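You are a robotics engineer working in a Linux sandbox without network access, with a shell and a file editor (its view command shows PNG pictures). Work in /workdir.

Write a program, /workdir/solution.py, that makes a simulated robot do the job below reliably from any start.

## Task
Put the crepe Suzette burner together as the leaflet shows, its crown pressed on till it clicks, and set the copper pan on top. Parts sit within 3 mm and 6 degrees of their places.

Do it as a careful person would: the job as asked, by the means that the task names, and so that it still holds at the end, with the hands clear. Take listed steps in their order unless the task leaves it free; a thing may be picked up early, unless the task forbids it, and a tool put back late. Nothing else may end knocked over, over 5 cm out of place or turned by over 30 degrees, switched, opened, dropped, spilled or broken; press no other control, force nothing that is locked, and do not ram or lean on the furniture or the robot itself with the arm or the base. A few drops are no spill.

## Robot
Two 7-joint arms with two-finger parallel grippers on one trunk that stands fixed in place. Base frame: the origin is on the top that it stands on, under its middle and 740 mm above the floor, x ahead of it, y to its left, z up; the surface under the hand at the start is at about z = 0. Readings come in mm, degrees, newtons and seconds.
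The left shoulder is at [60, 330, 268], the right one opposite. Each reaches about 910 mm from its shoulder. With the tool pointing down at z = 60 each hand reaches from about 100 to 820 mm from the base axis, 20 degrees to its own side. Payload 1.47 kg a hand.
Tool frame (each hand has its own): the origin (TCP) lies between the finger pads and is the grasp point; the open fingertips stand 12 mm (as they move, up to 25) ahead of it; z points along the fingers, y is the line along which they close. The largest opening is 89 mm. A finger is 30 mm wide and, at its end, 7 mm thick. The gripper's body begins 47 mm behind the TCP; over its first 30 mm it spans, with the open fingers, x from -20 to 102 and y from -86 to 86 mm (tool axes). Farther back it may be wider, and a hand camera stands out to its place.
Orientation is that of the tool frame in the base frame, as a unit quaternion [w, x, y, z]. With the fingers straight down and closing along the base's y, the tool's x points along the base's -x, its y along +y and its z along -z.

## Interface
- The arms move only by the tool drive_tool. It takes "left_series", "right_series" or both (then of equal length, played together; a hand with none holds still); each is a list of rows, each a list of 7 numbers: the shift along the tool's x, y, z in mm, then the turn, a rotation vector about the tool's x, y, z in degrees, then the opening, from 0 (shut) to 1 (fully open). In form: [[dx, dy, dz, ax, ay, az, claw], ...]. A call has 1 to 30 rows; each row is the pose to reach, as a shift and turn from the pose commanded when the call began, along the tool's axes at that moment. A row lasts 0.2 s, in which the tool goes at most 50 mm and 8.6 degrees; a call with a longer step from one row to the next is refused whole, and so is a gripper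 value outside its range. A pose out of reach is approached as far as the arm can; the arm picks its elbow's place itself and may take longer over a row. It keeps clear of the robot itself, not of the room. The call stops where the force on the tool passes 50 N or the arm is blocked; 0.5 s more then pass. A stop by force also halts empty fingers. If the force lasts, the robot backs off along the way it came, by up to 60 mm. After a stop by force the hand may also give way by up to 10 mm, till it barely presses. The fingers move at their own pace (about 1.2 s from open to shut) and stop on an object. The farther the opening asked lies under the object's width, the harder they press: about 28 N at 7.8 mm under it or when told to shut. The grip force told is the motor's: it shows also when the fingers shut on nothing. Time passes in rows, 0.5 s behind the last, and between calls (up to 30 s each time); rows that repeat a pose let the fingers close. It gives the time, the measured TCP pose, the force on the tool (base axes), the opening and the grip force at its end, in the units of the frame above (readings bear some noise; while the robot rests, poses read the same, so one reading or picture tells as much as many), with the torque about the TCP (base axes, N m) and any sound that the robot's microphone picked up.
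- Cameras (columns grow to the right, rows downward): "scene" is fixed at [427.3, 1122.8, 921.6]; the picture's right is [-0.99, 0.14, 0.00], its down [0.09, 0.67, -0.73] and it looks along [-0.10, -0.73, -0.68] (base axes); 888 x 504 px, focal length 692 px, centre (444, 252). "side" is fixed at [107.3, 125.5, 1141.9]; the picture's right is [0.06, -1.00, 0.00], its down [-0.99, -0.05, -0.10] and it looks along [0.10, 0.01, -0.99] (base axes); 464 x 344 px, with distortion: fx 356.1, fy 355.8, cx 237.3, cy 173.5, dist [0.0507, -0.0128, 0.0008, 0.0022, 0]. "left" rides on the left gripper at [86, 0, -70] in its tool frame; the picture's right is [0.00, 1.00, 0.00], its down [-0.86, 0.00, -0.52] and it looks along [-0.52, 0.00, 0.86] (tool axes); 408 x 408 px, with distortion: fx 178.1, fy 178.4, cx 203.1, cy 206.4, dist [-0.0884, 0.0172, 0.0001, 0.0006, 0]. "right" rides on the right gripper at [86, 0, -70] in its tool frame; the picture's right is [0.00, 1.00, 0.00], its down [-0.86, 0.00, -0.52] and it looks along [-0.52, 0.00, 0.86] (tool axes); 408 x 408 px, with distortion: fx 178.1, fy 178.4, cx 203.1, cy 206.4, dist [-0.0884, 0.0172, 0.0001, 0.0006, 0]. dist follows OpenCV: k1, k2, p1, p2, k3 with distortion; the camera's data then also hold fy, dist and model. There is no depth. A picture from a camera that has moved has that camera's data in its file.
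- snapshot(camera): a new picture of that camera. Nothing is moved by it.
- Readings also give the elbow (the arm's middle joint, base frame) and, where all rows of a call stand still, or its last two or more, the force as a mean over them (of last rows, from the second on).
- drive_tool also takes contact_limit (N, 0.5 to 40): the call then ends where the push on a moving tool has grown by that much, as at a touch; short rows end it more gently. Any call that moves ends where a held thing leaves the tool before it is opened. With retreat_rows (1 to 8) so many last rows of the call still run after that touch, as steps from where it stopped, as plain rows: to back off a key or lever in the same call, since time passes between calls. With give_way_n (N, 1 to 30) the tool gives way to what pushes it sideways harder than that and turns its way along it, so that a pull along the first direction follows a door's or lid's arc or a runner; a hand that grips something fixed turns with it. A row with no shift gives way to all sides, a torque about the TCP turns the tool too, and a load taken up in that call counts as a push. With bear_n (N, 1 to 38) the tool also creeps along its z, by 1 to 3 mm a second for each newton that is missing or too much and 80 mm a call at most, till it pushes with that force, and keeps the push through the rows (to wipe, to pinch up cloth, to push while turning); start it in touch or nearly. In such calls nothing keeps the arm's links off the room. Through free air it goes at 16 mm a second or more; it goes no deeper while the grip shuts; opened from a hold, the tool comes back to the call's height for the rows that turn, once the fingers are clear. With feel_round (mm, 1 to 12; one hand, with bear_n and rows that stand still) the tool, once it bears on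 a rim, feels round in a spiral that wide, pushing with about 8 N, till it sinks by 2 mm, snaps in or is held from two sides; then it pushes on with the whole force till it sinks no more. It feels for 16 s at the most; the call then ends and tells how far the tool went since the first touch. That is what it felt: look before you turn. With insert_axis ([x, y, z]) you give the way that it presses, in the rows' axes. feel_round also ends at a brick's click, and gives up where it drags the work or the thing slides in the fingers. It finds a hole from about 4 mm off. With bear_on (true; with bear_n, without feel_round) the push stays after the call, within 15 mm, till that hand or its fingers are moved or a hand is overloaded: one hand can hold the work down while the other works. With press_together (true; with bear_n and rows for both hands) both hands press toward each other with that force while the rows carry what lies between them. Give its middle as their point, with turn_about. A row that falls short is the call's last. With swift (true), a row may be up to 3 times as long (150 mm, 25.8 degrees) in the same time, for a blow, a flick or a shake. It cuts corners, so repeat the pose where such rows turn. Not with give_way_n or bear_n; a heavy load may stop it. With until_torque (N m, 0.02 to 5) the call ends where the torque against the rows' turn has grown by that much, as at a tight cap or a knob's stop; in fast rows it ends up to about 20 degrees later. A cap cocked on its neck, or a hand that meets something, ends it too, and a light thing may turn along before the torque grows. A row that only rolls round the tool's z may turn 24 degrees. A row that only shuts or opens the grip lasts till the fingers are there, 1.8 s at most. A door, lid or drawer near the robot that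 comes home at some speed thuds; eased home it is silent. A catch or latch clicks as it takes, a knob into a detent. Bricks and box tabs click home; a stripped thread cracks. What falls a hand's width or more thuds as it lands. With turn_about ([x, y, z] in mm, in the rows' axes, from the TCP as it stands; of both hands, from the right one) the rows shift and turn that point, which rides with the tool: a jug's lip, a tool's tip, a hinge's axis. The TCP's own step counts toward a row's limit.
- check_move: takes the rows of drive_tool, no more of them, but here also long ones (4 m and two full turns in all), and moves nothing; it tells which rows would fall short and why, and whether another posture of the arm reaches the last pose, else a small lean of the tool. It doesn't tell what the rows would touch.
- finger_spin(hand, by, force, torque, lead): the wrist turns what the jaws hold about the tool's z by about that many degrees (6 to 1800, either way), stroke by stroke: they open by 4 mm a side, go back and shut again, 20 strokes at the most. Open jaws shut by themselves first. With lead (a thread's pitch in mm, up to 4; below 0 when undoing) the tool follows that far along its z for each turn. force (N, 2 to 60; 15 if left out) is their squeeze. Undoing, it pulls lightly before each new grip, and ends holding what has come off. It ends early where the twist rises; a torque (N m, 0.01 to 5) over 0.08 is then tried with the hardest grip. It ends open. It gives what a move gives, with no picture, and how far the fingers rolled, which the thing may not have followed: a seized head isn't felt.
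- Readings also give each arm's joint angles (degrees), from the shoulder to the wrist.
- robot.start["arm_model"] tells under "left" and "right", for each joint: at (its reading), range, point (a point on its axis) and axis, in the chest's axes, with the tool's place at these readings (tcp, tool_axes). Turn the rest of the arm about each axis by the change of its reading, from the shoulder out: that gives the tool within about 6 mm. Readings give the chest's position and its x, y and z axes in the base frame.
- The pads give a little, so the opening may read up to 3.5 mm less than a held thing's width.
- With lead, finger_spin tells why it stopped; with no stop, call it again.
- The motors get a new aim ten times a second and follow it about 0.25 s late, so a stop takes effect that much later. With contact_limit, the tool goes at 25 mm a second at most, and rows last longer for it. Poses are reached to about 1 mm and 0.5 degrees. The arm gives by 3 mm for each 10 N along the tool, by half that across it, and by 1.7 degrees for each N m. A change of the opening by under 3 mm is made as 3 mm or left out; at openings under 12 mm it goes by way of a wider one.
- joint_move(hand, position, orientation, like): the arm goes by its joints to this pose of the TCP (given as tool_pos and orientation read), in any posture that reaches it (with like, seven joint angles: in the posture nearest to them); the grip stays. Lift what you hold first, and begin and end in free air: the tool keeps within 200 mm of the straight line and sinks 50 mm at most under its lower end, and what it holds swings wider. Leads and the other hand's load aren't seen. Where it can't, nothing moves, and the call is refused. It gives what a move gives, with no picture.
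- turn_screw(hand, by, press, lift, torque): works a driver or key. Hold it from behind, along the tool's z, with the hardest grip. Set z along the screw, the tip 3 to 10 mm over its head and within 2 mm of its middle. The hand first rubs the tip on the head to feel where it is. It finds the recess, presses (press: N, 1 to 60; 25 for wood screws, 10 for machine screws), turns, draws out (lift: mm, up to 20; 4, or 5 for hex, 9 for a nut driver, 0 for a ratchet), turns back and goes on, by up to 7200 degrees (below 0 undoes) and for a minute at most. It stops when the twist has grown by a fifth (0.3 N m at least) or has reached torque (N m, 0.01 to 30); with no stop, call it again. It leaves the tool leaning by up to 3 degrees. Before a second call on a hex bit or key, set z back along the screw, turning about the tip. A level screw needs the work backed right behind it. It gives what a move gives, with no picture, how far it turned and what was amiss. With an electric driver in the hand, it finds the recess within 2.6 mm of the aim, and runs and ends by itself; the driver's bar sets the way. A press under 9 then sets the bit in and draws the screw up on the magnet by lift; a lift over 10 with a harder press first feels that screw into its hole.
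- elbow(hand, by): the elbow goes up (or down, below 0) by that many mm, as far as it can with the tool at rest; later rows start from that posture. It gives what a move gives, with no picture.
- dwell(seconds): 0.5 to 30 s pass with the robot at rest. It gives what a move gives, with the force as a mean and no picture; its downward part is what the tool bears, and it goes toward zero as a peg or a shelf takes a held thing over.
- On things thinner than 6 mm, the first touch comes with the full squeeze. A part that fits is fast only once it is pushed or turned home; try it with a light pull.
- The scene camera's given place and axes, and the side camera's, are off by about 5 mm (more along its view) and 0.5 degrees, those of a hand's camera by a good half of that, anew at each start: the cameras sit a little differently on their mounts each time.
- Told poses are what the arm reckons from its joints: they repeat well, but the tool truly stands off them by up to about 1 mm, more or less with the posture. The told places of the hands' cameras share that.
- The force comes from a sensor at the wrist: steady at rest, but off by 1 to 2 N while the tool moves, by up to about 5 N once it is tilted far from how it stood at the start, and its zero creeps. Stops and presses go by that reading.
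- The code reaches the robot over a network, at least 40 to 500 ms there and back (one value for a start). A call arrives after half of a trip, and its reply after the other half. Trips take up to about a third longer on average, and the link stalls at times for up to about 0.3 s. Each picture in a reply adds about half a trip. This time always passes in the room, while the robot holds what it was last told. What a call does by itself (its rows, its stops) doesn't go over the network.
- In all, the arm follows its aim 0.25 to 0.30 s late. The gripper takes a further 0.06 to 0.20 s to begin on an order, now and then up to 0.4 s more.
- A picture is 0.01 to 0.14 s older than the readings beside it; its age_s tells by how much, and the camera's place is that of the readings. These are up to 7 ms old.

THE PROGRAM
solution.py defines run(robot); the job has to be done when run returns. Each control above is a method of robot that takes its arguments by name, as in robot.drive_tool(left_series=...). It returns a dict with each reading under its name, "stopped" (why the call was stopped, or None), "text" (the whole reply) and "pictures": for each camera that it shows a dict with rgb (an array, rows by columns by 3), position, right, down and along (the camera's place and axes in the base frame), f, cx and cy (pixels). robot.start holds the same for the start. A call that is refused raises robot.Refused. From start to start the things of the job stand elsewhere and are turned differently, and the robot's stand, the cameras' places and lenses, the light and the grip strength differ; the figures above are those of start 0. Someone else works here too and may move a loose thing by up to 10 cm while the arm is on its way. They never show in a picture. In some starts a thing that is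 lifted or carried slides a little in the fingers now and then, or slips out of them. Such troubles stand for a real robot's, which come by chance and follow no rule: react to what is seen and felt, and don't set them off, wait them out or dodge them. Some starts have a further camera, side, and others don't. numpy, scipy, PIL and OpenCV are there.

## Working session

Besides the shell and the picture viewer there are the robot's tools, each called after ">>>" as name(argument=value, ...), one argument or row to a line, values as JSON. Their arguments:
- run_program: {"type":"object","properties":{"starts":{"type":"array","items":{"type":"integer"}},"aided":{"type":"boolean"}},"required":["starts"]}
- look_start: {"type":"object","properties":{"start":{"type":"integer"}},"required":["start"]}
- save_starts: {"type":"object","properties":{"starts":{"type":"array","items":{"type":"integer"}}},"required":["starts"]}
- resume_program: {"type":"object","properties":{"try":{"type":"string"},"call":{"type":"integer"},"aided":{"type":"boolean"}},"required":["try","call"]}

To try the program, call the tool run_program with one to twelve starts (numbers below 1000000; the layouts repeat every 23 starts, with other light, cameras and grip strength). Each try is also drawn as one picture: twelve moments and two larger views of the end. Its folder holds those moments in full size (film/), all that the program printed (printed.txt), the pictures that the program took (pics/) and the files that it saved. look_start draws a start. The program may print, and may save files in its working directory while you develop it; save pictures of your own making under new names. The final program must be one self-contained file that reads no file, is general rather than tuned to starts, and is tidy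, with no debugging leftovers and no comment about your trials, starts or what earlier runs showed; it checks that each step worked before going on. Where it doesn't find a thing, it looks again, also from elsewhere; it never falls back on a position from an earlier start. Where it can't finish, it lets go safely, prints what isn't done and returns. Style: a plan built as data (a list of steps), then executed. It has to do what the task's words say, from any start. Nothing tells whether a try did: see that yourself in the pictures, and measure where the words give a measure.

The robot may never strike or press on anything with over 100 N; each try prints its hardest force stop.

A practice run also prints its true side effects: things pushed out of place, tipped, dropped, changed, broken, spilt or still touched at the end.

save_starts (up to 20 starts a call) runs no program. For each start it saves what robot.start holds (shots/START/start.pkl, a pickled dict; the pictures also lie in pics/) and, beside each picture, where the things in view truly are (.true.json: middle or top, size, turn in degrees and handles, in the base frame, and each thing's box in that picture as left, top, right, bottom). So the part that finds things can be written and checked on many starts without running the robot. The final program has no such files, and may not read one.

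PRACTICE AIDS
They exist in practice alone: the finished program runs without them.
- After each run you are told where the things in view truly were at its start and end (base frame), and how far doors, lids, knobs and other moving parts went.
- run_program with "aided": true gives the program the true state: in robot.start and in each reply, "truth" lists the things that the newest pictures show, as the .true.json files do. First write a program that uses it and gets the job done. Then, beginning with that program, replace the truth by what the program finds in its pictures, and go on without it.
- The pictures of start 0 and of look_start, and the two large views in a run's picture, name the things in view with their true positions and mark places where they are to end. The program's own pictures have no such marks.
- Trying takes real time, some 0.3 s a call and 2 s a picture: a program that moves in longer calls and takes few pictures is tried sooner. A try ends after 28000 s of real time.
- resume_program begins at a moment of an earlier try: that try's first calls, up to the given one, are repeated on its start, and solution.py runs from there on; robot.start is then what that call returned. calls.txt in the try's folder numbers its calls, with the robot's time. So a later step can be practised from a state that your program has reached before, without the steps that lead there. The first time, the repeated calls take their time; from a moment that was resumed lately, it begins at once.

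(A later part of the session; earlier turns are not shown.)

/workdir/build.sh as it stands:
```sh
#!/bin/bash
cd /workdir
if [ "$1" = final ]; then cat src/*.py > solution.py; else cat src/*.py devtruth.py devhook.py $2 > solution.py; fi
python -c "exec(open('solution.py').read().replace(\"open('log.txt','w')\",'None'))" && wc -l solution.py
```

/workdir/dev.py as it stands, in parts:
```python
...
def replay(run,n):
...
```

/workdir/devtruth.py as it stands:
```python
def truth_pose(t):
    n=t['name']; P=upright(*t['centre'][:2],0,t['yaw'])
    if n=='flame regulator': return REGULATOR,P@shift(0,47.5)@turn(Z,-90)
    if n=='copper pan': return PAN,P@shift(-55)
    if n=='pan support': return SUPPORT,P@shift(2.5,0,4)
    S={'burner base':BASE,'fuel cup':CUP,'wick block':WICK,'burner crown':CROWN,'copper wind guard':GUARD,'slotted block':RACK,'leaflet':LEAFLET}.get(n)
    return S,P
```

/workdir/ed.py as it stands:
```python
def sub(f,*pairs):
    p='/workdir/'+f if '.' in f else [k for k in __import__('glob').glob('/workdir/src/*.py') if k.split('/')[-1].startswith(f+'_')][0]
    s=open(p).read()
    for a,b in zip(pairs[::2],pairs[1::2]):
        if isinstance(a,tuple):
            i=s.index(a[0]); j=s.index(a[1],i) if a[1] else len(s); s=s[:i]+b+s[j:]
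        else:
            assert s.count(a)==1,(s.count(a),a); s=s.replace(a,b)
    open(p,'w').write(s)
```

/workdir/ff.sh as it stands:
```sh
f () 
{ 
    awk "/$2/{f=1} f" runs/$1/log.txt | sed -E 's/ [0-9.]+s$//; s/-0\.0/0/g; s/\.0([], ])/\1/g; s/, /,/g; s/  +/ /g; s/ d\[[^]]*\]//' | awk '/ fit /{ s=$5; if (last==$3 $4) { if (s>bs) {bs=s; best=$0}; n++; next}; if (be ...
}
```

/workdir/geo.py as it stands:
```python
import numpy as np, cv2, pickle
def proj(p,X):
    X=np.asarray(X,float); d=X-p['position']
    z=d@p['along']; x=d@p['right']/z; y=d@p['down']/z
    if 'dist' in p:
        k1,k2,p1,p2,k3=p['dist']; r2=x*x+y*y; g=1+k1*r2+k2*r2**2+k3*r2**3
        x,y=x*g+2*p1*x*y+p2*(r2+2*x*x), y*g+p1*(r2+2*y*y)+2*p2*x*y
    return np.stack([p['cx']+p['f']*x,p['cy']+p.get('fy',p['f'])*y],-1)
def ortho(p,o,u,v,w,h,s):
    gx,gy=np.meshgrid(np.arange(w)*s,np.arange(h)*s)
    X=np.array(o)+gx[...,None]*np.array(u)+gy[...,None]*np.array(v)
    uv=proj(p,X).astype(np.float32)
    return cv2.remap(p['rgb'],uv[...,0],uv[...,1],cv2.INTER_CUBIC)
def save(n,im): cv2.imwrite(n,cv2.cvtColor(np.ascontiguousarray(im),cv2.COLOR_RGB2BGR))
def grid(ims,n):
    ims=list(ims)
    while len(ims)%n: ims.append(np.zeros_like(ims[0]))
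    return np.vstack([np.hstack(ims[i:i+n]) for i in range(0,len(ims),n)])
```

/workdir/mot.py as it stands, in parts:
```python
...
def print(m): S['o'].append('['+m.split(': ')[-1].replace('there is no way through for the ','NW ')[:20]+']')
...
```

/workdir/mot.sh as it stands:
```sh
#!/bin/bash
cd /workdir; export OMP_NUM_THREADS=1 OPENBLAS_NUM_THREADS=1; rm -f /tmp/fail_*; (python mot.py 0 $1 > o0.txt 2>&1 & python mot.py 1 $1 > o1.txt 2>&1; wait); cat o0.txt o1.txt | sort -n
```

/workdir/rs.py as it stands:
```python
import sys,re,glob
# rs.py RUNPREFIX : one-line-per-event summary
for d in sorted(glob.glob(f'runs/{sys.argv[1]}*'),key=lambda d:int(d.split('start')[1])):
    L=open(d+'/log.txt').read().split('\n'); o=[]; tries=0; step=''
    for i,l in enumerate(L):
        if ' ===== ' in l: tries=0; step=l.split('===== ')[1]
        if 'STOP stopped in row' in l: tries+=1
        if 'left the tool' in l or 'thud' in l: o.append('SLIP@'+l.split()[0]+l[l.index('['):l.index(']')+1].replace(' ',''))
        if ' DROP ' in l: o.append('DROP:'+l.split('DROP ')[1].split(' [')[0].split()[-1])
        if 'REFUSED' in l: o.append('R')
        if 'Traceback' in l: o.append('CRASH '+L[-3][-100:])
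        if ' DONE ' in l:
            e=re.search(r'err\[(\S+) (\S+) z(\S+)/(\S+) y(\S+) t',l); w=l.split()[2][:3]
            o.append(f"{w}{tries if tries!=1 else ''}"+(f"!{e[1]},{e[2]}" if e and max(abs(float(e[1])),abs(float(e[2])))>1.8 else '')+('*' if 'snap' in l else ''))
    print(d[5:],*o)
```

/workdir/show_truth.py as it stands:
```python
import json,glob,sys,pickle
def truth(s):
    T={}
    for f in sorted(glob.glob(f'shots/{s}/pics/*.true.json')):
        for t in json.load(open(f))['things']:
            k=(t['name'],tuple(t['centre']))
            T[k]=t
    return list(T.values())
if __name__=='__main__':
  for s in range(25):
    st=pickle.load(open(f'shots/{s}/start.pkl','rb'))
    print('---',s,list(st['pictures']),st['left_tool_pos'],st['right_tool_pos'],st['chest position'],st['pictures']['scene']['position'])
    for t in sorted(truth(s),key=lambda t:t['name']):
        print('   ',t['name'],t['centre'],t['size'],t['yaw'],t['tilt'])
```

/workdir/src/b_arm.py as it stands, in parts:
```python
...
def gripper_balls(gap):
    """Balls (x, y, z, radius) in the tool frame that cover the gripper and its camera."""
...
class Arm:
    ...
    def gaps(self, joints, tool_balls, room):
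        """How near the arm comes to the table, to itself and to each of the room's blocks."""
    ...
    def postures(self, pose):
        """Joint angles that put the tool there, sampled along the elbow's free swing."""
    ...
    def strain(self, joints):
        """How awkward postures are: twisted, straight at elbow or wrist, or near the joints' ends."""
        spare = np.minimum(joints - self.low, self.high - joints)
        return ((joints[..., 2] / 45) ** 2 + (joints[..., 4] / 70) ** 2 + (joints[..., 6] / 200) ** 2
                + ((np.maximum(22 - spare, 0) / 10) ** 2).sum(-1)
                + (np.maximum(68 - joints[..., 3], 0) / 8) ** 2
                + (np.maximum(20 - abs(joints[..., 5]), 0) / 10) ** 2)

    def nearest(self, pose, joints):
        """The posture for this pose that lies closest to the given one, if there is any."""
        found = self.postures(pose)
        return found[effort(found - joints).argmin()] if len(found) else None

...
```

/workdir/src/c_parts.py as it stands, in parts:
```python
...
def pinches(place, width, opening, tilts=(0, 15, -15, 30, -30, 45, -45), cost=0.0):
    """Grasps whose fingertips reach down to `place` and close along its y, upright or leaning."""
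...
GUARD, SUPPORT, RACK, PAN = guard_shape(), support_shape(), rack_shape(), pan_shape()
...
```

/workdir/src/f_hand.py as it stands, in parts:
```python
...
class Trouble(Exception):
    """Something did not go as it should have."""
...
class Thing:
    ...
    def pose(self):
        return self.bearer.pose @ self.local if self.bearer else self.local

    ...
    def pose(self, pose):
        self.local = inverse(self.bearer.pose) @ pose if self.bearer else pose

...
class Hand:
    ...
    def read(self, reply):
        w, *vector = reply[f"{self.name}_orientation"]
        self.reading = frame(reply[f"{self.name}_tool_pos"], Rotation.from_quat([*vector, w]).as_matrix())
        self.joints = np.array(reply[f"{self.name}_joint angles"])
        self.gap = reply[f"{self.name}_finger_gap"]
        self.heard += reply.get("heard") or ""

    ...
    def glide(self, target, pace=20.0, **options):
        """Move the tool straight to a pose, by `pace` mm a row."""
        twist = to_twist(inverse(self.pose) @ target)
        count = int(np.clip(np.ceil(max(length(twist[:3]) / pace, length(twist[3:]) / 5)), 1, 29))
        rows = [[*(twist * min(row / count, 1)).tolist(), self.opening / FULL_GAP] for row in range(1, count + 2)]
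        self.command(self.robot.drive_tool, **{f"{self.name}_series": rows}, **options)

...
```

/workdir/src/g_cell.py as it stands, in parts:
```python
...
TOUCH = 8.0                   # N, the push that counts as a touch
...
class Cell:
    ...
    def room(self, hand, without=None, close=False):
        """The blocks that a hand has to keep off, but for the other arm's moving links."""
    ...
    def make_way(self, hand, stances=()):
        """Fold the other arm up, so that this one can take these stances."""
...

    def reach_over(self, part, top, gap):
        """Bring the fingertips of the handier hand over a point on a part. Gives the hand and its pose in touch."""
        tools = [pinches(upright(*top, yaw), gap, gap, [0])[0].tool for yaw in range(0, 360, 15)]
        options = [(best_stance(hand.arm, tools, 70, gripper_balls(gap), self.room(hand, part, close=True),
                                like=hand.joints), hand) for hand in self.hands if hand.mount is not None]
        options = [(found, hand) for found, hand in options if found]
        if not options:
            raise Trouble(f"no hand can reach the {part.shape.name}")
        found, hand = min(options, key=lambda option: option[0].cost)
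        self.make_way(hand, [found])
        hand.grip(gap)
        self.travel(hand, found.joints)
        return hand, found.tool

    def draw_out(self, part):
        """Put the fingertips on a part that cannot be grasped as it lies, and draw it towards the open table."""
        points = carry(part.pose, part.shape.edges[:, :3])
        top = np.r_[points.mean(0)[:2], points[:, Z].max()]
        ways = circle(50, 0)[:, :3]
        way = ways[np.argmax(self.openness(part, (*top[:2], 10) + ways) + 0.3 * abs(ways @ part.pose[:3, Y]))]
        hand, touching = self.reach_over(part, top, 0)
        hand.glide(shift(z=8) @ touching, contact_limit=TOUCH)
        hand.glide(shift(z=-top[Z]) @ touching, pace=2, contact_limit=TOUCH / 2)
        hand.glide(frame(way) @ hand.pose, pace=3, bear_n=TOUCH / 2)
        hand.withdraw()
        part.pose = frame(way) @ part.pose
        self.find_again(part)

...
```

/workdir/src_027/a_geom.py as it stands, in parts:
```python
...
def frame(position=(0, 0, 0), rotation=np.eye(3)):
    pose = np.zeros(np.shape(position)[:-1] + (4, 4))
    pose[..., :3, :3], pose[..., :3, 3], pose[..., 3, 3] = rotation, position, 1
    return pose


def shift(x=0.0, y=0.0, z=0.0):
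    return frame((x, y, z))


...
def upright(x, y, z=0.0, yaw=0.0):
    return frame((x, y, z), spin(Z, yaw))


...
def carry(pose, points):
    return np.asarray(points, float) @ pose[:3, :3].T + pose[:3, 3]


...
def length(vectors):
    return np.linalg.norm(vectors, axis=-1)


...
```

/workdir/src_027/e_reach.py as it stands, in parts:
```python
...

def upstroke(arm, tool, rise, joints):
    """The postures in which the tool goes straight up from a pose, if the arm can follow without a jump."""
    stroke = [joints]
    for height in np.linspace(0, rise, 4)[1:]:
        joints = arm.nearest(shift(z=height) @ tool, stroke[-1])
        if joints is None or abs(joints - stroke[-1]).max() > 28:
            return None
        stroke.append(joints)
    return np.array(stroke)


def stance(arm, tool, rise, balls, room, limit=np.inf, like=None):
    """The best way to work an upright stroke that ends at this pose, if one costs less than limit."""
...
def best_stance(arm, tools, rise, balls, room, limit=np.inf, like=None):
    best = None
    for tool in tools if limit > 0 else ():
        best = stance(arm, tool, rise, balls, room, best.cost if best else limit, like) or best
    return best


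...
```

```bash
cd /workdir && . ./ff.sh; f 030_start37 '=====' | cut -c1-150 | grep -v "joint\|fit" | head -30; python - <<'E'
from ed import sub
sub('g','def reach_over(self, part, top, gap):','def reach_over(self, part, top, gap, tilts=(0,)):',
'''        tools = [pinches(upright(*top, yaw), gap, gap, [0])[0].tool for yaw in range(0, 360, 15)]
        options = [(best_stance(hand.arm, tools, 70, gripper_balls(gap), self.room(hand, part, close=True),
                                like=hand.joints), hand) for hand in self.hands if hand.mount is not None]
        options = [(found, hand) for found, hand in options if found]
        if not options:
            raise Trouble(f"no hand can reach the {part.shape.name}")
        found, hand = min(options, key=lambda option: option[0].cost)
''','''        options = []
        for hand, tilt in product(self.hands, tilts):
            tools = [pinches(upright(*top, yaw), gap, gap, [tilt])[0].tool for yaw in range(0, 360, 15)]
            found = hand.mount is not None and best_stance(
                hand.arm, tools, 70, gripper_balls(gap), self.room(hand, part, close=True), like=hand.joints)
            options += [(found.cost + abs(tilt) / 5, found, hand)] if found else []
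        if not options:
            raise Trouble(f"no hand can reach the {part.shape.name}")
        _, found, hand = min(options, key=lambda option: option[0])
''','self.reach_over(part, top, 0)','self.reach_over(part, top, 0, (0, 20, -20, 40))')
E
python mkres.py 027_start36 97 && ./build.sh dev res.py
```

```text
860 ===== set pan support 1 in its notch
860 --- no choice
860 --- no choice
860 --- no choice
862 drive l [202.9,533.7,342.8] F [0,0,0] gap 0 
870 drive l [363.9,126,79.8] F [0,0,0] gap 0 
872 drive l [364.2,126.6,71.3] F [0,0,1] gap 0 STOP stopped in row 7 (left hand): the force on the tool changed 
876 drive l [391.7,84.3,53.2] F [0,0,0] gap 0 
878 drive l [391.9,84.9,141.5] F [0,0,0] gap 0 
897 --- choice left cost 23.52 grasp 57 tilt 35.0
900 drive l [398.3,61.8,140.3] F [0,0,0] gap 79.9 
910 drive l [368.8,126.8,69.5] F [0,0,0] gap 79.9 
912 drive l [369.2,126.9,24.7] F [0,0,0] gap 79.9 
914 drive l [369.3,126.1,24.6] F [0,0,0] gap 64.1 
914 held z 6.08 off [-0.1,-0.2,-0.7,-0.3,1.8,-0.1]
917 drive l [370.3,126.5,51.8] F [0,0,-1] gap 64.1 
917 held z 33.18 off [0,-0.2,-0.7,-0.2,1.8,-0.2]
926 held z 128.77 off [-0.3,-0.1,0,-0.2,2.3,-0.4]
928 drive l [108.7,71.9,151] F [0,0,-1] gap 64.1 
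928 held z 107.16 off [-0.3,-0.1,0,-0.2,2.3,-0.4]
932 drive l [108.9,71.4,127.2] F [-1,0,0] gap 64.1 STOP stopped in row 11 (left hand): the force on the tool changed 
932 held z 83.61 off [-0.3,0,0,-0.2,2.3,-0.3]
933 drive l [108.3,71.7,131.2] F [0,0,-1] gap 64.1 
935 drive l [108.8,71,127.3] F [0,0,0] gap 64.1 STOP stopped in row 4 (left hand): the force on the tool changed 
935 held z 83.42 off [-0.3,-0.1,0.1,-0.3,2.3,-0.4]
936 drive l [107.9,74.4,131.1] F [0,0,-1] gap 64.1 
938 drive l [108.3,73.1,113.5] F [-1,0,1] gap 64.1 STOP stopped in row 9 (left hand): the force on the tool changed 
938 held z 69.72 off [-0.3,0,0.1,-0.2,2.3,-0.5]
940 drive l [108.4,73,113.4] F [0,0,0] gap 75.6 
941 drive l [108,72.5,158.4] F [0,0,0] gap 75.6 
2324 solution.py
```

>>> resume_program(
  try="027_start36",
  call=274,
  aided=true,
)

```text
start 36: the program ran to its end; ended at 540 s after 0 calls; force stops 0; side effects: none; picture: runs/031_start36/film.png
truly, at the start (base frame, mm): burner base middle [263.0, -211.0, 36.0], turned -176.0 degrees; fuel cup middle [-22.0, -180.0, 18.0], turned 42.0 degrees; wick block middle [61.0, -117.0, 27.0], turned -118.0 degrees; flame regulator middle [343.0, 27.0, 8.0], turned -3.0 degrees; copper wind guard middle [487.0, -135.0, 42.0], turned -141.0 degrees; pan support middle [75.0, 118.0, 29.0], turned -39.0 degrees; pan support middle [104.0, 153.0, 29.0], turned -39.0 degrees; pan support middle [132.0, 188.0, 29.0], turned -39.0 degrees; copper pan middle [622.0, -350.0, 22.0], turned -32.0 degrees; burner crown middle [174.0, 288.0, 7.0], turned 6.0 degrees; leaflet middle [572.0, 100.0, 133.0], turned -46.0 degrees
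truly, at the end (base frame, mm): burner base middle [263.0, -211.0, 36.0], turned -176.0 degrees; wick block middle [264.0, -212.0, 55.0], turned -130.0 degrees; flame regulator middle [261.0, -164.0, 72.0], turned -176.0 degrees; copper wind guard middle [263.0, -211.0, 58.0], turned -176.0 degrees; pan support middle [231.0, -101.0, 4.0], turned 125.0 degrees; pan support middle [104.0, 153.0, 29.0], turned -39.0 degrees; pan support middle [132.0, 188.0, 29.0], turned -39.0 degrees; copper pan middle [622.0, -350.0, 22.0], turned -32.0 degrees; burner crown middle [263.0, -211.0, 57.0], turned 71.0 degrees; bag of sugar middle [167.0, 549.0, 69.0], turned -55.0 degrees; slotted block middle [105.0, 152.0, 8.0], turned -39.0 degrees; leaflet middle [572.0, 100.0, 133.0], turned -46.0 degrees
set pan support 1 in its notch: no hand can reach the pan support
set pan support 1 in its notch: no hand can reach the pan support
set pan support 1 in its notch: no hand can reach the pan support
set pan support 1 in its notch: no hand can reach the pan support
set pan support 1 in its notch: no hand can reach the pan support
set pan support 1 in its notch: no hand can reach the pan support
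set pan support 1 in its notch: no hand can reach the pan support
```

```bash
cd /workdir && . ./ff.sh; f 031_start36 '=====' | cut -c1-150 | grep -v "joint" | head -50
```

```text
540 ===== set pan support 1 in its notch
540 --- no choice
540 --- no choice
540 --- no choice
540 PRINT set pan support 1 in its notch: no hand can reach the pan support
540 --- no choice
540 --- no choice
540 --- no choice
540 PRINT set pan support 1 in its notch: no hand can reach the pan support
540 --- no choice
540 --- no choice
540 --- no choice
540 PRINT set pan support 1 in its notch: no hand can reach the pan support
540 --- no choice
540 --- no choice
540 --- no choice
540 PRINT set pan support 1 in its notch: no hand can reach the pan support
540 --- no choice
540 --- no choice
540 --- no choice
540 PRINT set pan support 1 in its notch: no hand can reach the pan support
540 --- no choice
540 --- no choice
540 --- no choice
540 PRINT set pan support 1 in its notch: no hand can reach the pan support
540 --- no choice
540 --- no choice
540 --- no choice
540 PRINT set pan support 1 in its notch: no hand can reach the pan support
```

```bash
cd /workdir && cat > t1.py <<'E'
exec(open('dev.py').read())
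c,v=replay('027_start36',97)
part=[t for t in c.things if t.shape is SUPPORT and not t.bearer][0]
points = carry(part.pose, part.shape.edges[:, :3]); top = np.r_[points.mean(0)[:2], points[:, Z].max()]; print(top)
for hand in c.hands:
  room=c.room(hand,part,close=True)
  for tilt in (0,20,-20,40):
    best=[]
    for yaw in range(0,360,15):
        T=pinches(upright(*top,yaw),0,0,[tilt])[0].tool; Q=hand.arm.postures(T)
        if not len(Q): continue
        Q=Q[np.argsort(hand.arm.strain(Q))[:30]]; G=hand.arm.gaps(Q,gripper_balls(0),room); i=G.min(1).argmax()
        best.append((round(G[i].min(),1),yaw,G[i].argmin()-2,round(hand.arm.strain(Q[i]),1),bool(stance(hand.arm,T,70,gripper_balls(0),room))))
    print(hand.name,tilt,sorted(best)[-3:])
for i,b in enumerate(room): print(i,b.pose[:3,3].round(),b.height,b.radius,b.half_x,b.half_y,b.trust) if length(b.pose[:2,3]-top[:2])<150 else 0
E
python t1.py
```

```text
[233.25 -95.85   7.73]
left 0 [(np.float64(-16.7), 180, np.int64(29), np.float64(1.1), False), (np.float64(-16.7), 330, np.int64(29), np.float64(0.9), False), (np.float64(-16.7), 345, np.int64(29), np.float64(1.7), False)]
left 20 [(np.float64(27.1), 150, np.int64(-2), np.float64(1.1), False), (np.float64(27.1), 165, np.int64(-2), np.float64(0.7), False), (np.float64(27.1), 180, np.int64(-2), np.float64(1.4), False)]
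left -20 [(np.float64(27.1), 0, np.int64(-2), np.float64(1.6), False), (np.float64(27.1), 330, np.int64(-2), np.float64(2.6), False), (np.float64(27.1), 345, np.int64(-2), np.float64(3.7), False)]
left 40 [(np.float64(13.8), 165, np.int64(-2), np.float64(3.3), False), (np.float64(13.8), 180, np.int64(-2), np.float64(4.8), False), (np.float64(13.8), 195, np.int64(-2), np.float64(1.2), False)]
right 0 [(np.float64(-16.7), 180, np.int64(29), np.float64(0.8), False), (np.float64(-16.7), 330, np.int64(29), np.float64(0.6), False), (np.float64(-16.7), 345, np.int64(29), np.float64(1.5), False)]
right 20 [(np.float64(27.1), 150, np.int64(-2), np.float64(4.7), False), (np.float64(27.1), 165, np.int64(-2), np.float64(4.4), False), (np.float64(27.1), 180, np.int64(-2), np.float64(4.7), False)]
right -20 [(np.float64(27.1), 0, np.int64(-2), np.float64(3.5), False), (np.float64(27.1), 330, np.int64(-2), np.float64(4.3), False), (np.float64(27.1), 345, np.int64(-2), np.float64(2.5), False)]
right 40 [(np.float64(13.8), 165, np.int64(-2), np.float64(1.7), False), (np.float64(13.8), 180, np.int64(-2), np.float64(7.4), False), (np.float64(13.8), 195, np.int64(-2), np.float64(6.4), False)]
15 [ 262. -211.    1.] 16 85 0.0 0.0 4
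16 [ 262. -211.    1.] 24 56 0.0 0.0 4
17 [ 262. -211.    1.] 32 31 0.0 0.0 4
18 [ 258. -149.    1.] 72 0.0 12 7.5 4
21 [ 262. -211.   17.] 84 60 0.0 0.0 4
23 [ 262. -211.   51.] 14 29 0.0 0.0 4
24 [ 263. -212.   29.] 26 21 0.0 0.0 4
25 [ 263. -212.   29.] 54 7 0.0 0.0 4
26 [ 263. -212.   66.] 3 25 0.0 0.0 4
27 [ 263. -212.   66.] 11 11.6 0.0 0.0 4
28 [ 259. -157.   66.] 3 0.0 35 4 4
29 [ 256. -111.   66.] 14 0.0 18 7.7 4
30 [ 262. -212.   25.] 36 25 0.0 0.0 4
```

```bash
cd /workdir && python - <<'E'
from ed import sub
sub('e',('def upstroke','        if joints is None or'),'''def upstroke(arm, tool, rise, joints):
    """The postures in which the tool rises from a pose, by a height or a vector, if the arm follows without a jump."""
    stroke = [joints]
    for offset in np.linspace(0, rise if np.ndim(rise) else (0, 0, rise), 4)[1:]:
        joints = arm.nearest(frame(offset) @ tool, stroke[-1])
''')
sub('g',('        options = []\n        for hand, tilt in','        self.make_way(hand, [found])'),'''        options = []
        for hand, tilt, yaw in product(self.hands, tilts, range(0, 360, 15)):
            tool = pinches(upright(*top, yaw), gap, gap, [tilt])[0].tool
            found = hand.mount is not None and stance(hand.arm, tool, -70 * tool[:3, Z], gripper_balls(gap),
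                                                      self.room(hand, part, close=True), like=hand.joints)
            options += [(found.cost + abs(tilt) / 5, found, hand)] if found else []
        if not options:
            raise Trouble(f"no hand can reach the {part.shape.name}")
        _, found, hand = min(options, key=lambda option: option[0])
''','''        hand.glide(shift(z=8) @ touching, contact_limit=TOUCH)
        hand.glide(shift(z=-top[Z]) @ touching, pace=2''','''        hand.glide(touching @ shift(z=-8), contact_limit=TOUCH)
        hand.glide(touching @ shift(z=top[Z]), pace=2''')
E
./build.sh dev res.py
```

```text
2324 solution.py
```

>>> resume_program(
  try="027_start36",
  call=274,
  aided=true,
)

```text
start 36: the program ran to its end; ended at 675 s after 77 calls; force stops 0; side effects: none; picture: runs/032_start36/film.png
truly, at the start (base frame, mm): burner base middle [263.0, -211.0, 36.0], turned -176.0 degrees; fuel cup middle [-22.0, -180.0, 18.0], turned 42.0 degrees; wick block middle [61.0, -117.0, 27.0], turned -118.0 degrees; flame regulator middle [343.0, 27.0, 8.0], turned -3.0 degrees; copper wind guard middle [487.0, -135.0, 42.0], turned -141.0 degrees; pan support middle [75.0, 118.0, 29.0], turned -39.0 degrees; pan support middle [104.0, 153.0, 29.0], turned -39.0 degrees; pan support middle [132.0, 188.0, 29.0], turned -39.0 degrees; copper pan middle [622.0, -350.0, 22.0], turned -32.0 degrees; burner crown middle [174.0, 288.0, 7.0], turned 6.0 degrees; leaflet middle [572.0, 100.0, 133.0], turned -46.0 degrees
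truly, at the end (base frame, mm): burner base middle [263.0, -211.0, 36.0], turned -176.0 degrees; wick block middle [264.0, -212.0, 55.0], turned -130.0 degrees; flame regulator middle [261.0, -164.0, 72.0], turned -176.0 degrees; copper wind guard middle [264.0, -211.0, 58.0], turned -176.0 degrees; pan support middle [267.0, -267.0, 95.0], turned -87.0 degrees; pan support middle [104.0, 153.0, 29.0], turned -39.0 degrees; pan support middle [132.0, 188.0, 29.0], turned -39.0 degrees; copper pan middle [622.0, -350.0, 22.0], turned -32.0 degrees; burner crown middle [263.0, -211.0, 57.0], turned 71.0 degrees; bag of sugar middle [167.0, 549.0, 69.0], turned -55.0 degrees; slotted block middle [105.0, 152.0, 8.0], turned -39.0 degrees; leaflet middle [572.0, 100.0, 133.0], turned -46.0 degrees
set pan support 1 in its notch: the pan support is not where it was
```

```bash
cd /workdir && . ./ff.sh; f 032_start36 '=====' | cut -c1-150 | grep -v "joint\|fit" | head -40
```

```text
540 ===== set pan support 1 in its notch
540 --- no choice
540 --- no choice
540 --- no choice
543 drive r [420.6,-233.5,361.7] F [0,0,0] gap 0 
550 drive r [229.5,-93,43.4] F [0,0,0] gap 0 
552 drive r [232.3,-94.4,36.1] F [0,0,1] gap 0 STOP stopped in row 6 (right hand): the force on the tool changed 
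557 drive r [201.8,-56.2,36] F [2,-1,6] gap 0 
558 drive r [201,-56.7,98.5] F [0,0,0] gap 0 
580 --- no choice
580 --- no choice
580 --- choice right cost 6.16 grasp 34 tilt 90.0
589 drive r [202.3,-533.2,342.7] F [0,0,0] gap 53.7 
597 drive r [200.8,-66.9,68.7] F [0,0,1] gap 53.7 
600 drive r [201.4,-67.3,23.2] F [0,0,0] gap 53.7 
602 drive r [201.5,-67,24.4] F [0,-1,4] gap 42.2 
602 held z 3.32 off [0,0.3,1,0.1,-0.2,0]
604 drive r [201.3,-67.1,51.6] F [0,0,-1] gap 42.2 
604 held z 30.57 off [0.1,0.3,1,0,-0.3,-0.1]
608 PRINT set pan support 1 in its notch: the pan support is not where it was
629 --- choice right cost 12.78 grasp 39 tilt 35.0
635 drive r [202.5,-533.6,342.9] F [0,0,0] gap 79.6 
644 drive r [306.4,-0.7,69] F [0,0,0] gap 79.6 
647 drive r [307.5,-0.5,24.7] F [0,0,0] gap 79.6 
649 drive r [307.4,-0.6,24.8] F [0,0,0] gap 63.9 
649 held z 4.3 off [-0.2,0.2,0.8,-0.2,0.3,0]
651 drive r [307.3,-0.6,52] F [0,0,-1] gap 63.9 
651 held z 33.99 off [0.3,0.2,-0.3,-0.1,1.6,0.2]
658 held z 131.22 off [-0.4,0,0.2,-0.2,3.1,0.1]
660 drive r [287.3,-265,151.3] F [0,0,0] gap 63.9 
660 held z 108.12 off [-0.4,0,0.2,-0.2,3.1,0.2]
664 drive r [287.2,-265.1,128] F [0,0,0] gap 63.9 STOP stopped in row 11 (right hand): the force on the tool change 
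664 held z 84.9 off [-1.1,-0.1,-0.2,-0.3,3.6,0.1]
665 drive r [290.1,-264.8,131.7] F [0,0,-1] gap 63.9 
667 drive r [289,-265.1,127] F [0,0,0] gap 63.9 STOP stopped in row 4 (right hand): the force on the tool changed 
667 held z 82.98 off [-5.6,0,4.3,-0.5,5.2,0.1]
668 drive r [293.5,-264.8,130.9] F [0,0,-1] gap 63.9 
670 drive r [292.4,-264.9,117.6] F [0,0,-1] gap 63.9 STOP stopped in row 7 (right hand): the force on the tool changed 
670 held z 74.36 off [-5.6,0.1,4.3,-0.5,5.2,0]
672 drive r [292.5,-264.8,117.8] F [0,0,0] gap 75.1 
```

```bash
cd /workdir && timeout 570 ./mot.sh 3
```

```text
0 cL7 bL3 cL3 rL2 gL2 sL6 sL4 sL6 pR7 | way3989 high0.37 lean2 x138 n88 none0 t0/27
1 cL6 bL10 cL8 [no hand can reach th] [no hand can reach th] [no hand can reach th] [no hand can reach th] [no hand can reach th] [no hand can reach th] [no hand can reach th] FAILED | way1691 high0.33 lean2 x-32 n32 none0 t2/13
2 cL8 bL3 cL1 bL4 slide[-22.   6.] rL8 gL1 sL3 sL4 sL3 pL8 | way3582 high0.49 lean4 x39 n67 none0 t0/25
3 cR3 bL6 cL4 rR8 gR1 sL4 sL8 sL5 pL13/ | way3922 high0.61 lean67 x139 n86 none0 t3/30
4 cL6 bL4 cL5 [no hand can reach th] [no hand can reach th] [no hand can reach th] [no hand can reach th] [no hand can reach th] [no hand can reach th] [no hand can reach th] FAILED | way1659 high0.37 lean1 x167 n29 none0 t1/10
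5 cL3 bL3 cL1 rL5 gR5 sR3 sR6 sL4 pR4 | way4320 high0.32 lean2 x33 n85 none0 t0/27
6 cR4 bR2 cR6 rR4 gL1 sR3/ sL17 sL24 sR3 pL5 | way5740 high0.48 lean41 x34 n102 none0 t1/36
7 cL4 bL2 cL1 rL8 gL1 sL3 sL3 sL3 pL2 | way4617 high0.33 lean2 x108 n79 none0 t0/24
8 cL7 bL3 cL2 rL3 gL1 sL3 sR3 sR4 pR4 | way4185 high0.43 lean2 x-2 n86 none0 t1/30
9 cR7 bR3 cL9 bR4 slide[-30.   0.] rR2 gR5 sR3 sR4 sR4 pR3 | way5343 high0.33 lean2 x25 n95 none0 t1/31
10 cR2 bL5 cL3 rL2 gL1 sL3 sL4 sR5 pR3 | way3689 high0.46 lean4 x178 n78 none0 t0/26
11 cR3 bL6 cL1 rR7 gR1 sL2 sL3 sL4 pL9 | way3572 high0.49 lean4 x119 n80 none0 t1/27
12 cR3 bL5 cL3 rL10 gR1 sL5 sL5 sL4 pR13 | way4047 high0.40 lean3 x191 n85 none0 t0/28
13 cL6 bL2 cL6 rL1 gL1 sR6 sL7 sL7 pR6 | way4732 high0.37 lean3 x-55 n106 none0 t3/39
14 cL5 bL3 cL1 rL2 gL1 sL5 sL6 sL9 pL12 | way4342 high0.43 lean3 x117 n73 none0 t0/26
15 cR5 bR3 cL3 rL3 gR4 sL5 sL4 sL6 pR8 | way4385 high0.40 lean2 x6 n91 none0 t1/27
16 cL4 bL5 cL1 rL4 gL1 sL3 sL3 sL4 pR5 | way3420 high0.45 lean2 x192 n72 none0 t0/23
17 cR5 bL6 cL4 rR4 gL1 sL3 sL4 sL3 pR11 | way3694 high0.37 lean2 x135 n79 none0 t0/25
18 cL3 bL2 cL1 rL5 gR1 sL3 sR5 sL10 pR6 | way3690 high0.33 lean1 x65 n91 none0 t5/38
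19 cL6 bL4 cL4 rL5 gL1 sL4 sL6 sR5 pR11 | way4556 high0.34 lean5 x111 n88 none0 t1/26
20 cL8 bL4 cL1 rL3 gL1 sL3 sL4 sL3 pR13 | way3563 high0.48 lean4 x128 n78 none0 t0/22
21 cL6 bL3 cL1 rL4 gL1 sL5 sL5 sL6 pR17^/ | way4675 high0.60 lean64 x133 n78 none0 t1/27
22 cL5 bL3 cL2 rR4 gL1 sL3 sL3 sL4 pR6 | way4221 high0.39 lean5 x150 n82 none0 t0/23
```

```bash
cd /workdir && python - <<'E'
from ed import sub
sub('g','def reach_over(self, part, top, gap, tilts=(0,)):','def reach_over(self, part, top, gap):',
'product(self.hands, tilts, range(0, 360, 15))','product(self.hands, (0, 15, -15, 35), range(0, 360, 15))','self.reach_over(part, top, 0, (0, 20, -20, 40))','self.reach_over(part, top, 0)')
E
export OMP_NUM_THREADS=1; (python mot.py 1, 3 & python mot.py 4, 3; wait); (python mot.py 1, 5 & python mot.py 4, 5; wait); ./build.sh dev
```

```text
1 cL6 bL10 cL8 rL2 gL1 sL8 sR8 sR5 pR4 | way5448 high0.35 lean8 x-44 n112 none0 t1/34
4 cL6 bL4 cL5 bR19 slide[44.  0.] rL8 gL1 sR4 sR6 sL6 pR3 | way4308 high0.39 lean2 x167 n90 none0 t4/36
4 cL5 bL3 cL4 bR19 slide[22. 38.] rL7 gL0 sR4 sR6 sL3 pR5 | way4253 high0.34 lean2 x173 n90 none0 t1/28
1 cL6 bL9 cL6 rL2 gL1 sL6 sR7 sR4 pR4 | way4864 high0.37 lean6 x-40 n118 none0 t2/34
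2311 solution.py
```

>>> run_program(
  starts=[41,42,43,44,45,46,47,57],
  aided=true,
)

```text
start 41: the program ran to its end; ended at 554 s after 321 calls; force stops 0; side effects: none; picture: runs/033_start41/film.png
truly, at the start (base frame, mm): burner base middle [284.0, -241.0, 36.0], turned -49.0 degrees; fuel cup middle [151.0, -155.0, 18.0], turned 145.0 degrees; wick block middle [208.0, -80.0, 27.0], turned -100.0 degrees; flame regulator middle [332.0, -27.0, 8.0], turned 73.0 degrees; copper wind guard middle [429.0, -397.0, 42.0], turned -135.0 degrees; pan support middle [128.0, -23.0, 29.0], turned -40.0 degrees; pan support middle [156.0, 12.0, 29.0], turned -40.0 degrees; pan support middle [185.0, 46.0, 29.0], turned -40.0 degrees; copper pan middle [570.0, -602.0, 22.0], turned -106.0 degrees; burner crown middle [69.0, -103.0, 7.0], turned -157.0 degrees; leaflet middle [622.0, -34.0, 133.0], turned -43.0 degrees; slotted block middle [158.0, 10.0, 8.0], turned -40.0 degrees
truly, at the end (base frame, mm): burner base middle [284.0, -241.0, 36.0], turned -49.0 degrees; fuel cup middle [285.0, -242.0, 42.0], turned 107.0 degrees; wick block middle [285.0, -243.0, 55.0], turned -16.0 degrees; flame regulator middle [249.0, -274.0, 72.0], turned -48.0 degrees; copper wind guard middle [285.0, -242.0, 58.0], turned -48.0 degrees; pan support middle [232.0, -225.0, 95.0], turned 162.0 degrees; pan support middle [327.0, -205.0, 95.0], turned 42.0 degrees; pan support middle [297.0, -297.0, 95.0], turned -78.0 degrees; copper pan middle [323.0, -282.0, 134.0], turned -48.0 degrees; burner crown middle [285.0, -242.0, 57.0], turned 170.0 degrees; bag of sugar middle [238.0, 408.0, 69.0], turned -55.0 degrees
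lay the regulator on the crown: the flame regulator is not where it was
The burner is put together and the pan is on top.

start 42: the program ran to its end; ended at 551 s after 300 calls; force stops 0; side effects: none; picture: runs/033_start42/film.png
truly, at the start (base frame, mm): burner base middle [177.0, 119.0, 36.0], turned -168.0 degrees; fuel cup middle [574.0, 434.0, 18.0], turned 92.0 degrees; wick block middle [252.0, 329.0, 27.0], turned -27.0 degrees; flame regulator middle [367.0, -23.0, 8.0], turned -14.0 degrees; copper wind guard middle [187.0, -96.0, 42.0], turned 66.0 degrees; pan support middle [344.0, 292.0, 29.0], turned -53.0 degrees; pan support middle [380.0, 319.0, 29.0], turned -53.0 degrees; pan support middle [416.0, 346.0, 29.0], turned -53.0 degrees; copper pan middle [313.0, -364.0, 22.0], turned -163.0 degrees; burner crown middle [114.0, 509.0, 7.0], turned -100.0 degrees; leaflet middle [621.0, 18.0, 133.0], turned -92.0 degrees; slotted block middle [381.0, 317.0, 8.0], turned -53.0 degrees
truly, at the end (base frame, mm): burner base middle [177.0, 119.0, 36.0], turned -168.0 degrees; fuel cup middle [178.0, 119.0, 42.0], turned -121.0 degrees; wick block middle [177.0, 120.0, 55.0], turned -59.0 degrees; flame regulator middle [167.0, 166.0, 72.0], turned -168.0 degrees; copper wind guard middle [178.0, 118.0, 58.0], turned -167.0 degrees; pan support middle [191.0, 63.0, 95.0], turned -77.0 degrees; pan support middle [124.0, 135.0, 95.0], turned 163.0 degrees; pan support middle [219.0, 156.0, 95.0], turned 43.0 degrees; copper pan middle [125.0, 108.0, 134.0], turned -170.0 degrees; burner crown middle [178.0, 119.0, 57.0], turned -148.0 degrees; slotted block middle [381.0, 317.0, 8.0], turned -53.0 degrees
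The burner is put together and the pan is on top.

start 43: the program ran to its end; ended at 539 s after 304 calls; force stops 0; side effects: none; picture: runs/033_start43/film.png
truly, at the start (base frame, mm): burner base middle [299.0, 108.0, 36.0], turned -167.0 degrees; fuel cup middle [181.0, 363.0, 18.0], turned 1.0 degrees; wick block middle [136.0, 210.0, 27.0], turned -16.0 degrees; flame regulator middle [442.0, -90.0, 8.0], turned -48.0 degrees; copper wind guard middle [187.0, -94.0, 42.0], turned -60.0 degrees; pan support middle [391.0, 266.0, 29.0], turned -64.0 degrees; pan support middle [432.0, 286.0, 29.0], turned -64.0 degrees; pan support middle [472.0, 305.0, 29.0], turned -64.0 degrees; copper pan middle [346.0, -337.0, 22.0], turned 164.0 degrees; burner crown middle [458.0, 399.0, 7.0], turned -3.0 degrees; slotted block middle [432.0, 284.0, 8.0], turned -64.0 degrees; leaflet middle [667.0, 57.0, 133.0], turned -90.0 degrees
truly, at the end (base frame, mm): burner base middle [299.0, 108.0, 36.0], turned -167.0 degrees; fuel cup middle [300.0, 108.0, 42.0], turned -45.0 degrees; wick block middle [300.0, 107.0, 55.0], turned -16.0 degrees; flame regulator middle [290.0, 153.0, 72.0], turned -167.0 degrees; copper wind guard middle [300.0, 108.0, 58.0], turned -167.0 degrees; pan support middle [246.0, 123.0, 95.0], turned 163.0 degrees; pan support middle [313.0, 53.0, 95.0], turned -77.0 degrees; pan support middle [341.0, 146.0, 95.0], turned 44.0 degrees; copper pan middle [246.0, 94.0, 134.0], turned -166.0 degrees; burner crown middle [300.0, 108.0, 57.0], turned -94.0 degrees
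The burner is put together and the pan is on top.

start 44: the program ran to its end; ended at 492 s after 306 calls; force stops 0; side effects: none; picture: runs/033_start44/film.png
truly, at the start (base frame, mm): burner base middle [235.0, 56.0, 36.0], turned 172.0 degrees; fuel cup middle [156.0, 539.0, 18.0], turned 51.0 degrees; wick block middle [397.0, 394.0, 27.0], turned -90.0 degrees; flame regulator middle [262.0, 263.0, 8.0], turned 115.0 degrees; copper wind guard middle [166.0, -143.0, 42.0], turned -89.0 degrees; pan support middle [233.0, 421.0, 29.0], turned -103.0 degrees; pan support middle [277.0, 411.0, 29.0], turned -103.0 degrees; pan support middle [321.0, 401.0, 29.0], turned -103.0 degrees; copper pan middle [401.0, -320.0, 22.0], turned -10.0 degrees; burner crown middle [329.0, 522.0, 7.0], turned 97.0 degrees; leaflet middle [510.0, 86.0, 133.0], turned -91.0 degrees; slotted block middle [276.0, 409.0, 8.0], turned -103.0 degrees
truly, at the end (base frame, mm): burner base middle [235.0, 56.0, 36.0], turned 172.0 degrees; fuel cup middle [235.0, 56.0, 42.0], turned -77.0 degrees; wick block middle [235.0, 56.0, 55.0], turned -38.0 degrees; flame regulator middle [242.0, 103.0, 72.0], turned 171.0 degrees; copper wind guard middle [234.0, 56.0, 58.0], turned 172.0 degrees; pan support middle [286.0, 76.0, 95.0], turned 22.0 degrees; pan support middle [191.0, 91.0, 95.0], turned 142.0 degrees; pan support middle [227.0, 0.0, 95.0], turned -99.0 degrees; copper pan middle [179.0, 63.0, 134.0], turned 171.0 degrees; burner crown middle [235.0, 56.0, 57.0], turned 0.0 degrees; slotted block middle [276.0, 409.0, 8.0], turned -103.0 degrees
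The burner is put together and the pan is on top.

start 45: the program ran to its end; ended at 551 s after 302 calls; force stops 0; side effects: none; picture: runs/033_start45/film.png
truly, at the start (base frame, mm): burner base middle [205.0, 101.0, 36.0], turned -108.0 degrees; fuel cup middle [217.0, 500.0, 18.0], turned 20.0 degrees; wick block middle [472.0, 192.0, 27.0], turned -125.0 degrees; flame regulator middle [420.0, -28.0, 8.0], turned -98.0 degrees; copper wind guard middle [188.0, -102.0, 42.0], turned -159.0 degrees; pan support middle [357.0, 331.0, 29.0], turned -88.0 degrees; pan support middle [402.0, 333.0, 29.0], turned -88.0 degrees; pan support middle [447.0, 335.0, 29.0], turned -88.0 degrees; copper pan middle [437.0, -369.0, 22.0], turned -158.0 degrees; burner crown middle [407.0, 445.0, 7.0], turned 60.0 degrees; slotted block middle [402.0, 331.0, 8.0], turned -88.0 degrees; leaflet middle [631.0, 124.0, 133.0], turned -90.0 degrees
truly, at the end (base frame, mm): burner base middle [205.0, 101.0, 36.0], turned -108.0 degrees; fuel cup middle [205.0, 100.0, 42.0], turned -55.0 degrees; wick block middle [205.0, 100.0, 55.0], turned -123.0 degrees; flame regulator middle [161.0, 115.0, 72.0], turned -108.0 degrees; copper wind guard middle [205.0, 100.0, 58.0], turned -109.0 degrees; pan support middle [193.0, 155.0, 95.0], turned 101.0 degrees; pan support middle [163.0, 63.0, 95.0], turned -139.0 degrees; pan support middle [258.0, 82.0, 95.0], turned -19.0 degrees; copper pan middle [188.0, 48.0, 134.0], turned -108.0 degrees; burner crown middle [205.0, 100.0, 57.0], turned -19.0 degrees; slotted block middle [402.0, 331.0, 8.0], turned -88.0 degrees
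set the fuel cup in the base's ring: the fuel cup is not where it was
The burner is put together and the pan is on top.

start 46: the program ran to its end; ended at 581 s after 299 calls; force stops 0; side effects: none; picture: runs/033_start46/film.png
truly, at the start (base frame, mm): burner base middle [194.0, 187.0, 36.0], turned 8.0 degrees; fuel cup middle [195.0, 392.0, 18.0], turned -125.0 degrees; wick block middle [484.0, 403.0, 27.0], turned 21.0 degrees; flame regulator middle [446.0, 162.0, 8.0], turned -18.0 degrees; copper wind guard middle [138.0, -127.0, 42.0], turned 14.0 degrees; pan support middle [323.0, 493.0, 29.0], turned -92.0 degrees; pan support middle [368.0, 492.0, 29.0], turned -92.0 degrees; pan support middle [413.0, 490.0, 29.0], turned -92.0 degrees; copper pan middle [480.0, -332.0, 22.0], turned -15.0 degrees; burner crown middle [390.0, 322.0, 7.0], turned -42.0 degrees; leaflet middle [665.0, 36.0, 133.0], turned -90.0 degrees; slotted block middle [368.0, 490.0, 8.0], turned -92.0 degrees; can of fruit middle [707.0, -370.0, 58.0], turned -96.0 degrees
truly, at the end (base frame, mm): burner base middle [194.0, 187.0, 36.0], turned 8.0 degrees; fuel cup middle [194.0, 187.0, 42.0], turned -176.0 degrees; wick block middle [194.0, 187.0, 55.0], turned -31.0 degrees; flame regulator middle [201.0, 140.0, 72.0], turned 8.0 degrees; copper wind guard middle [195.0, 187.0, 58.0], turned 8.0 degrees; pan support middle [247.0, 167.0, 95.0], turned -22.0 degrees; pan support middle [187.0, 242.0, 95.0], turned 98.0 degrees; pan support middle [151.0, 152.0, 95.0], turned -141.0 degrees; copper pan middle [250.0, 195.0, 134.0], turned 8.0 degrees; burner crown middle [194.0, 187.0, 57.0], turned -64.0 degrees; slotted block middle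 [367.0, 490.0, 8.0], turned -92.0 degrees
The burner is put together and the pan is on top.

start 47: the program ran to its end; ended at 564 s after 340 calls; force stops 0; side effects: none; picture: runs/033_start47/film.png
truly, at the start (base frame, mm): burner base middle [5.0, -162.0, 36.0], turned -77.0 degrees; fuel cup middle [136.0, 92.0, 18.0], turned 125.0 degrees; wick block middle [29.0, 226.0, 27.0], turned 169.0 degrees; flame regulator middle [316.0, -120.0, 8.0], turned -88.0 degrees; copper wind guard middle [244.0, -264.0, 42.0], turned -74.0 degrees; pan support middle [246.0, 141.0, 29.0], turned -126.0 degrees; pan support middle [283.0, 115.0, 29.0], turned -126.0 degrees; pan support middle [319.0, 88.0, 29.0], turned -126.0 degrees; copper pan middle [376.0, -622.0, 22.0], turned -128.0 degrees; burner crown middle [154.0, 212.0, 7.0], turned 148.0 degrees; leaflet middle [572.0, -154.0, 133.0], turned -90.0 degrees; slotted block middle [281.0, 113.0, 8.0], turned -126.0 degrees; can of fruit middle [607.0, -670.0, 58.0], turned -96.0 degrees
truly, at the end (base frame, mm): burner base middle [5.0, -162.0, 36.0], turned -77.0 degrees; fuel cup middle [5.0, -162.0, 42.0], turned 18.0 degrees; wick block middle [4.0, -162.0, 55.0], turned -42.0 degrees; flame regulator middle [-43.0, -173.0, 72.0], turned -76.0 degrees; copper wind guard middle [5.0, -162.0, 58.0], turned -77.0 degrees; pan support middle [-34.0, -122.0, 95.0], turned 133.0 degrees; pan support middle [61.0, -150.0, 95.0], turned 14.0 degrees; pan support middle [-10.0, -216.0, 95.0], turned -106.0 degrees; copper pan middle [57.0, -140.0, 134.0], turned 22.0 degrees; burner crown middle [5.0, -162.0, 57.0], turned -93.0 degrees
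The burner is put together and the pan is on top.

start 57: the program ran to its end; ended at 539 s after 293 calls; force stops 0; side effects: none; picture: runs/033_start57/film.png
truly, at the start (base frame, mm): burner base middle [364.0, 155.0, 36.0], turned 94.0 degrees; fuel cup middle [122.0, 134.0, 18.0], turned -29.0 degrees; wick block middle [162.0, 482.0, 27.0], turned -89.0 degrees; flame regulator middle [207.0, 239.0, 8.0], turned 179.0 degrees; copper wind guard middle [180.0, -46.0, 42.0], turned -112.0 degrees; pan support middle [349.0, 325.0, 29.0], turned -90.0 degrees; pan support middle [394.0, 325.0, 29.0], turned -90.0 degrees; pan support middle [439.0, 325.0, 29.0], turned -90.0 degrees; copper pan middle [327.0, -387.0, 22.0], turned -177.0 degrees; burner crown middle [364.0, 424.0, 7.0], turned 37.0 degrees; leaflet middle [602.0, 20.0, 133.0], turned -87.0 degrees; slotted block middle [394.0, 323.0, 8.0], turned -90.0 degrees; bag of sugar middle [657.0, 620.0, 69.0], turned -100.0 degrees
truly, at the end (base frame, mm): burner base middle [364.0, 155.0, 36.0], turned 94.0 degrees; fuel cup middle [364.0, 155.0, 42.0], turned 38.0 degrees; flame regulator middle [412.0, 159.0, 72.0], turned 93.0 degrees; copper wind guard middle [364.0, 155.0, 58.0], turned 94.0 degrees; pan support middle [395.0, 108.0, 95.0], turned -56.0 degrees; pan support middle [308.0, 152.0, 95.0], turned -176.0 degrees; pan support middle [390.0, 204.0, 95.0], turned 63.0 degrees; copper pan middle [361.0, 209.0, 134.0], turned 95.0 degrees; burner crown middle [364.0, 155.0, 57.0], turned -13.0 degrees; slotted block middle [394.0, 323.0, 8.0], turned -90.0 degrees
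The burner is put together and the pan is on top.
```

```bash
cd /workdir && python rs.py 033 && awk 'length>120{print FILENAME": "FNR}' src/*.py; grep -h " dq " runs/033_*/log.txt | awk '{for(i=1;i<=NF;i++) if($i=="dq" && $(i+1)>35) print}' | cut -c1-140; ls runs | tail -3
```

```text
033_start41 cup blo cro2 R reg gua sup sup sup pan
033_start42 cup blo cro* reg0 gua sup sup sup pan2
033_start43 cup5 blo cro* reg gua sup sup4 sup pan
033_start44 cup blo cro* reg gua sup sup!-0.7,2.0 sup3 pan0
033_start45 cup blo cro* reg gua sup sup sup pan
033_start46 cup blo cro* reg gua sup sup sup pan0
033_start47 cup blo cro* reg gua sup4 sup3 sup pan
033_start57 cup blo!-2.2,0.4 cro* reg gua sup sup sup pan
033_start46
033_start47
033_start57
```

View /workdir/runs/033_start47/film.png

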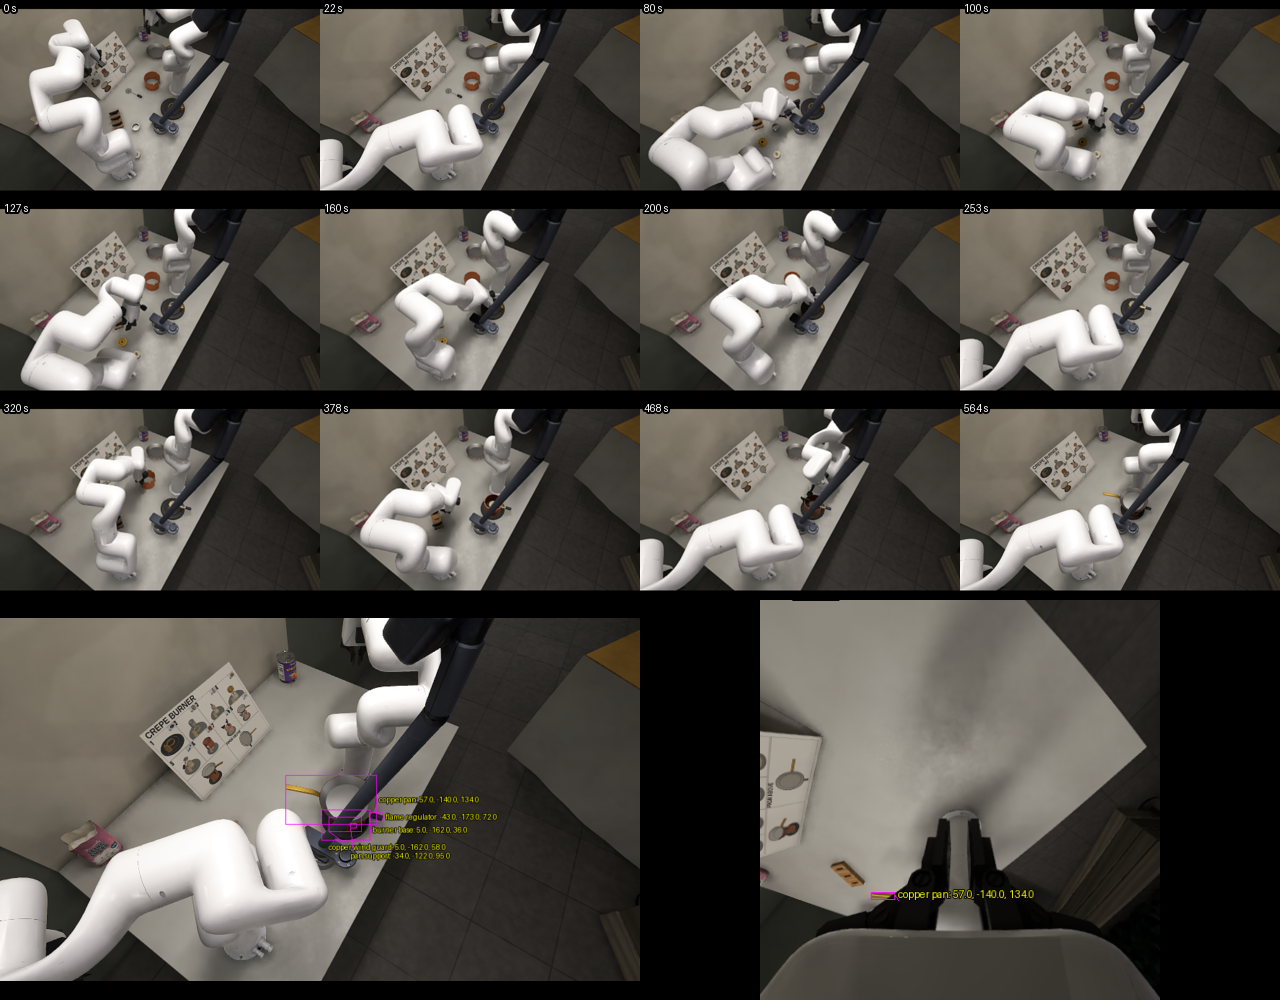

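```bash
cd /workdir && cp -r src src_033 && ./build.sh final && python -m pyflakes solution.py 2>&1 | head; grep -n "open(\|truth\|pickle" solution.py
```

```text
2226 solution.py
python3.13: No module named pyflakes
```

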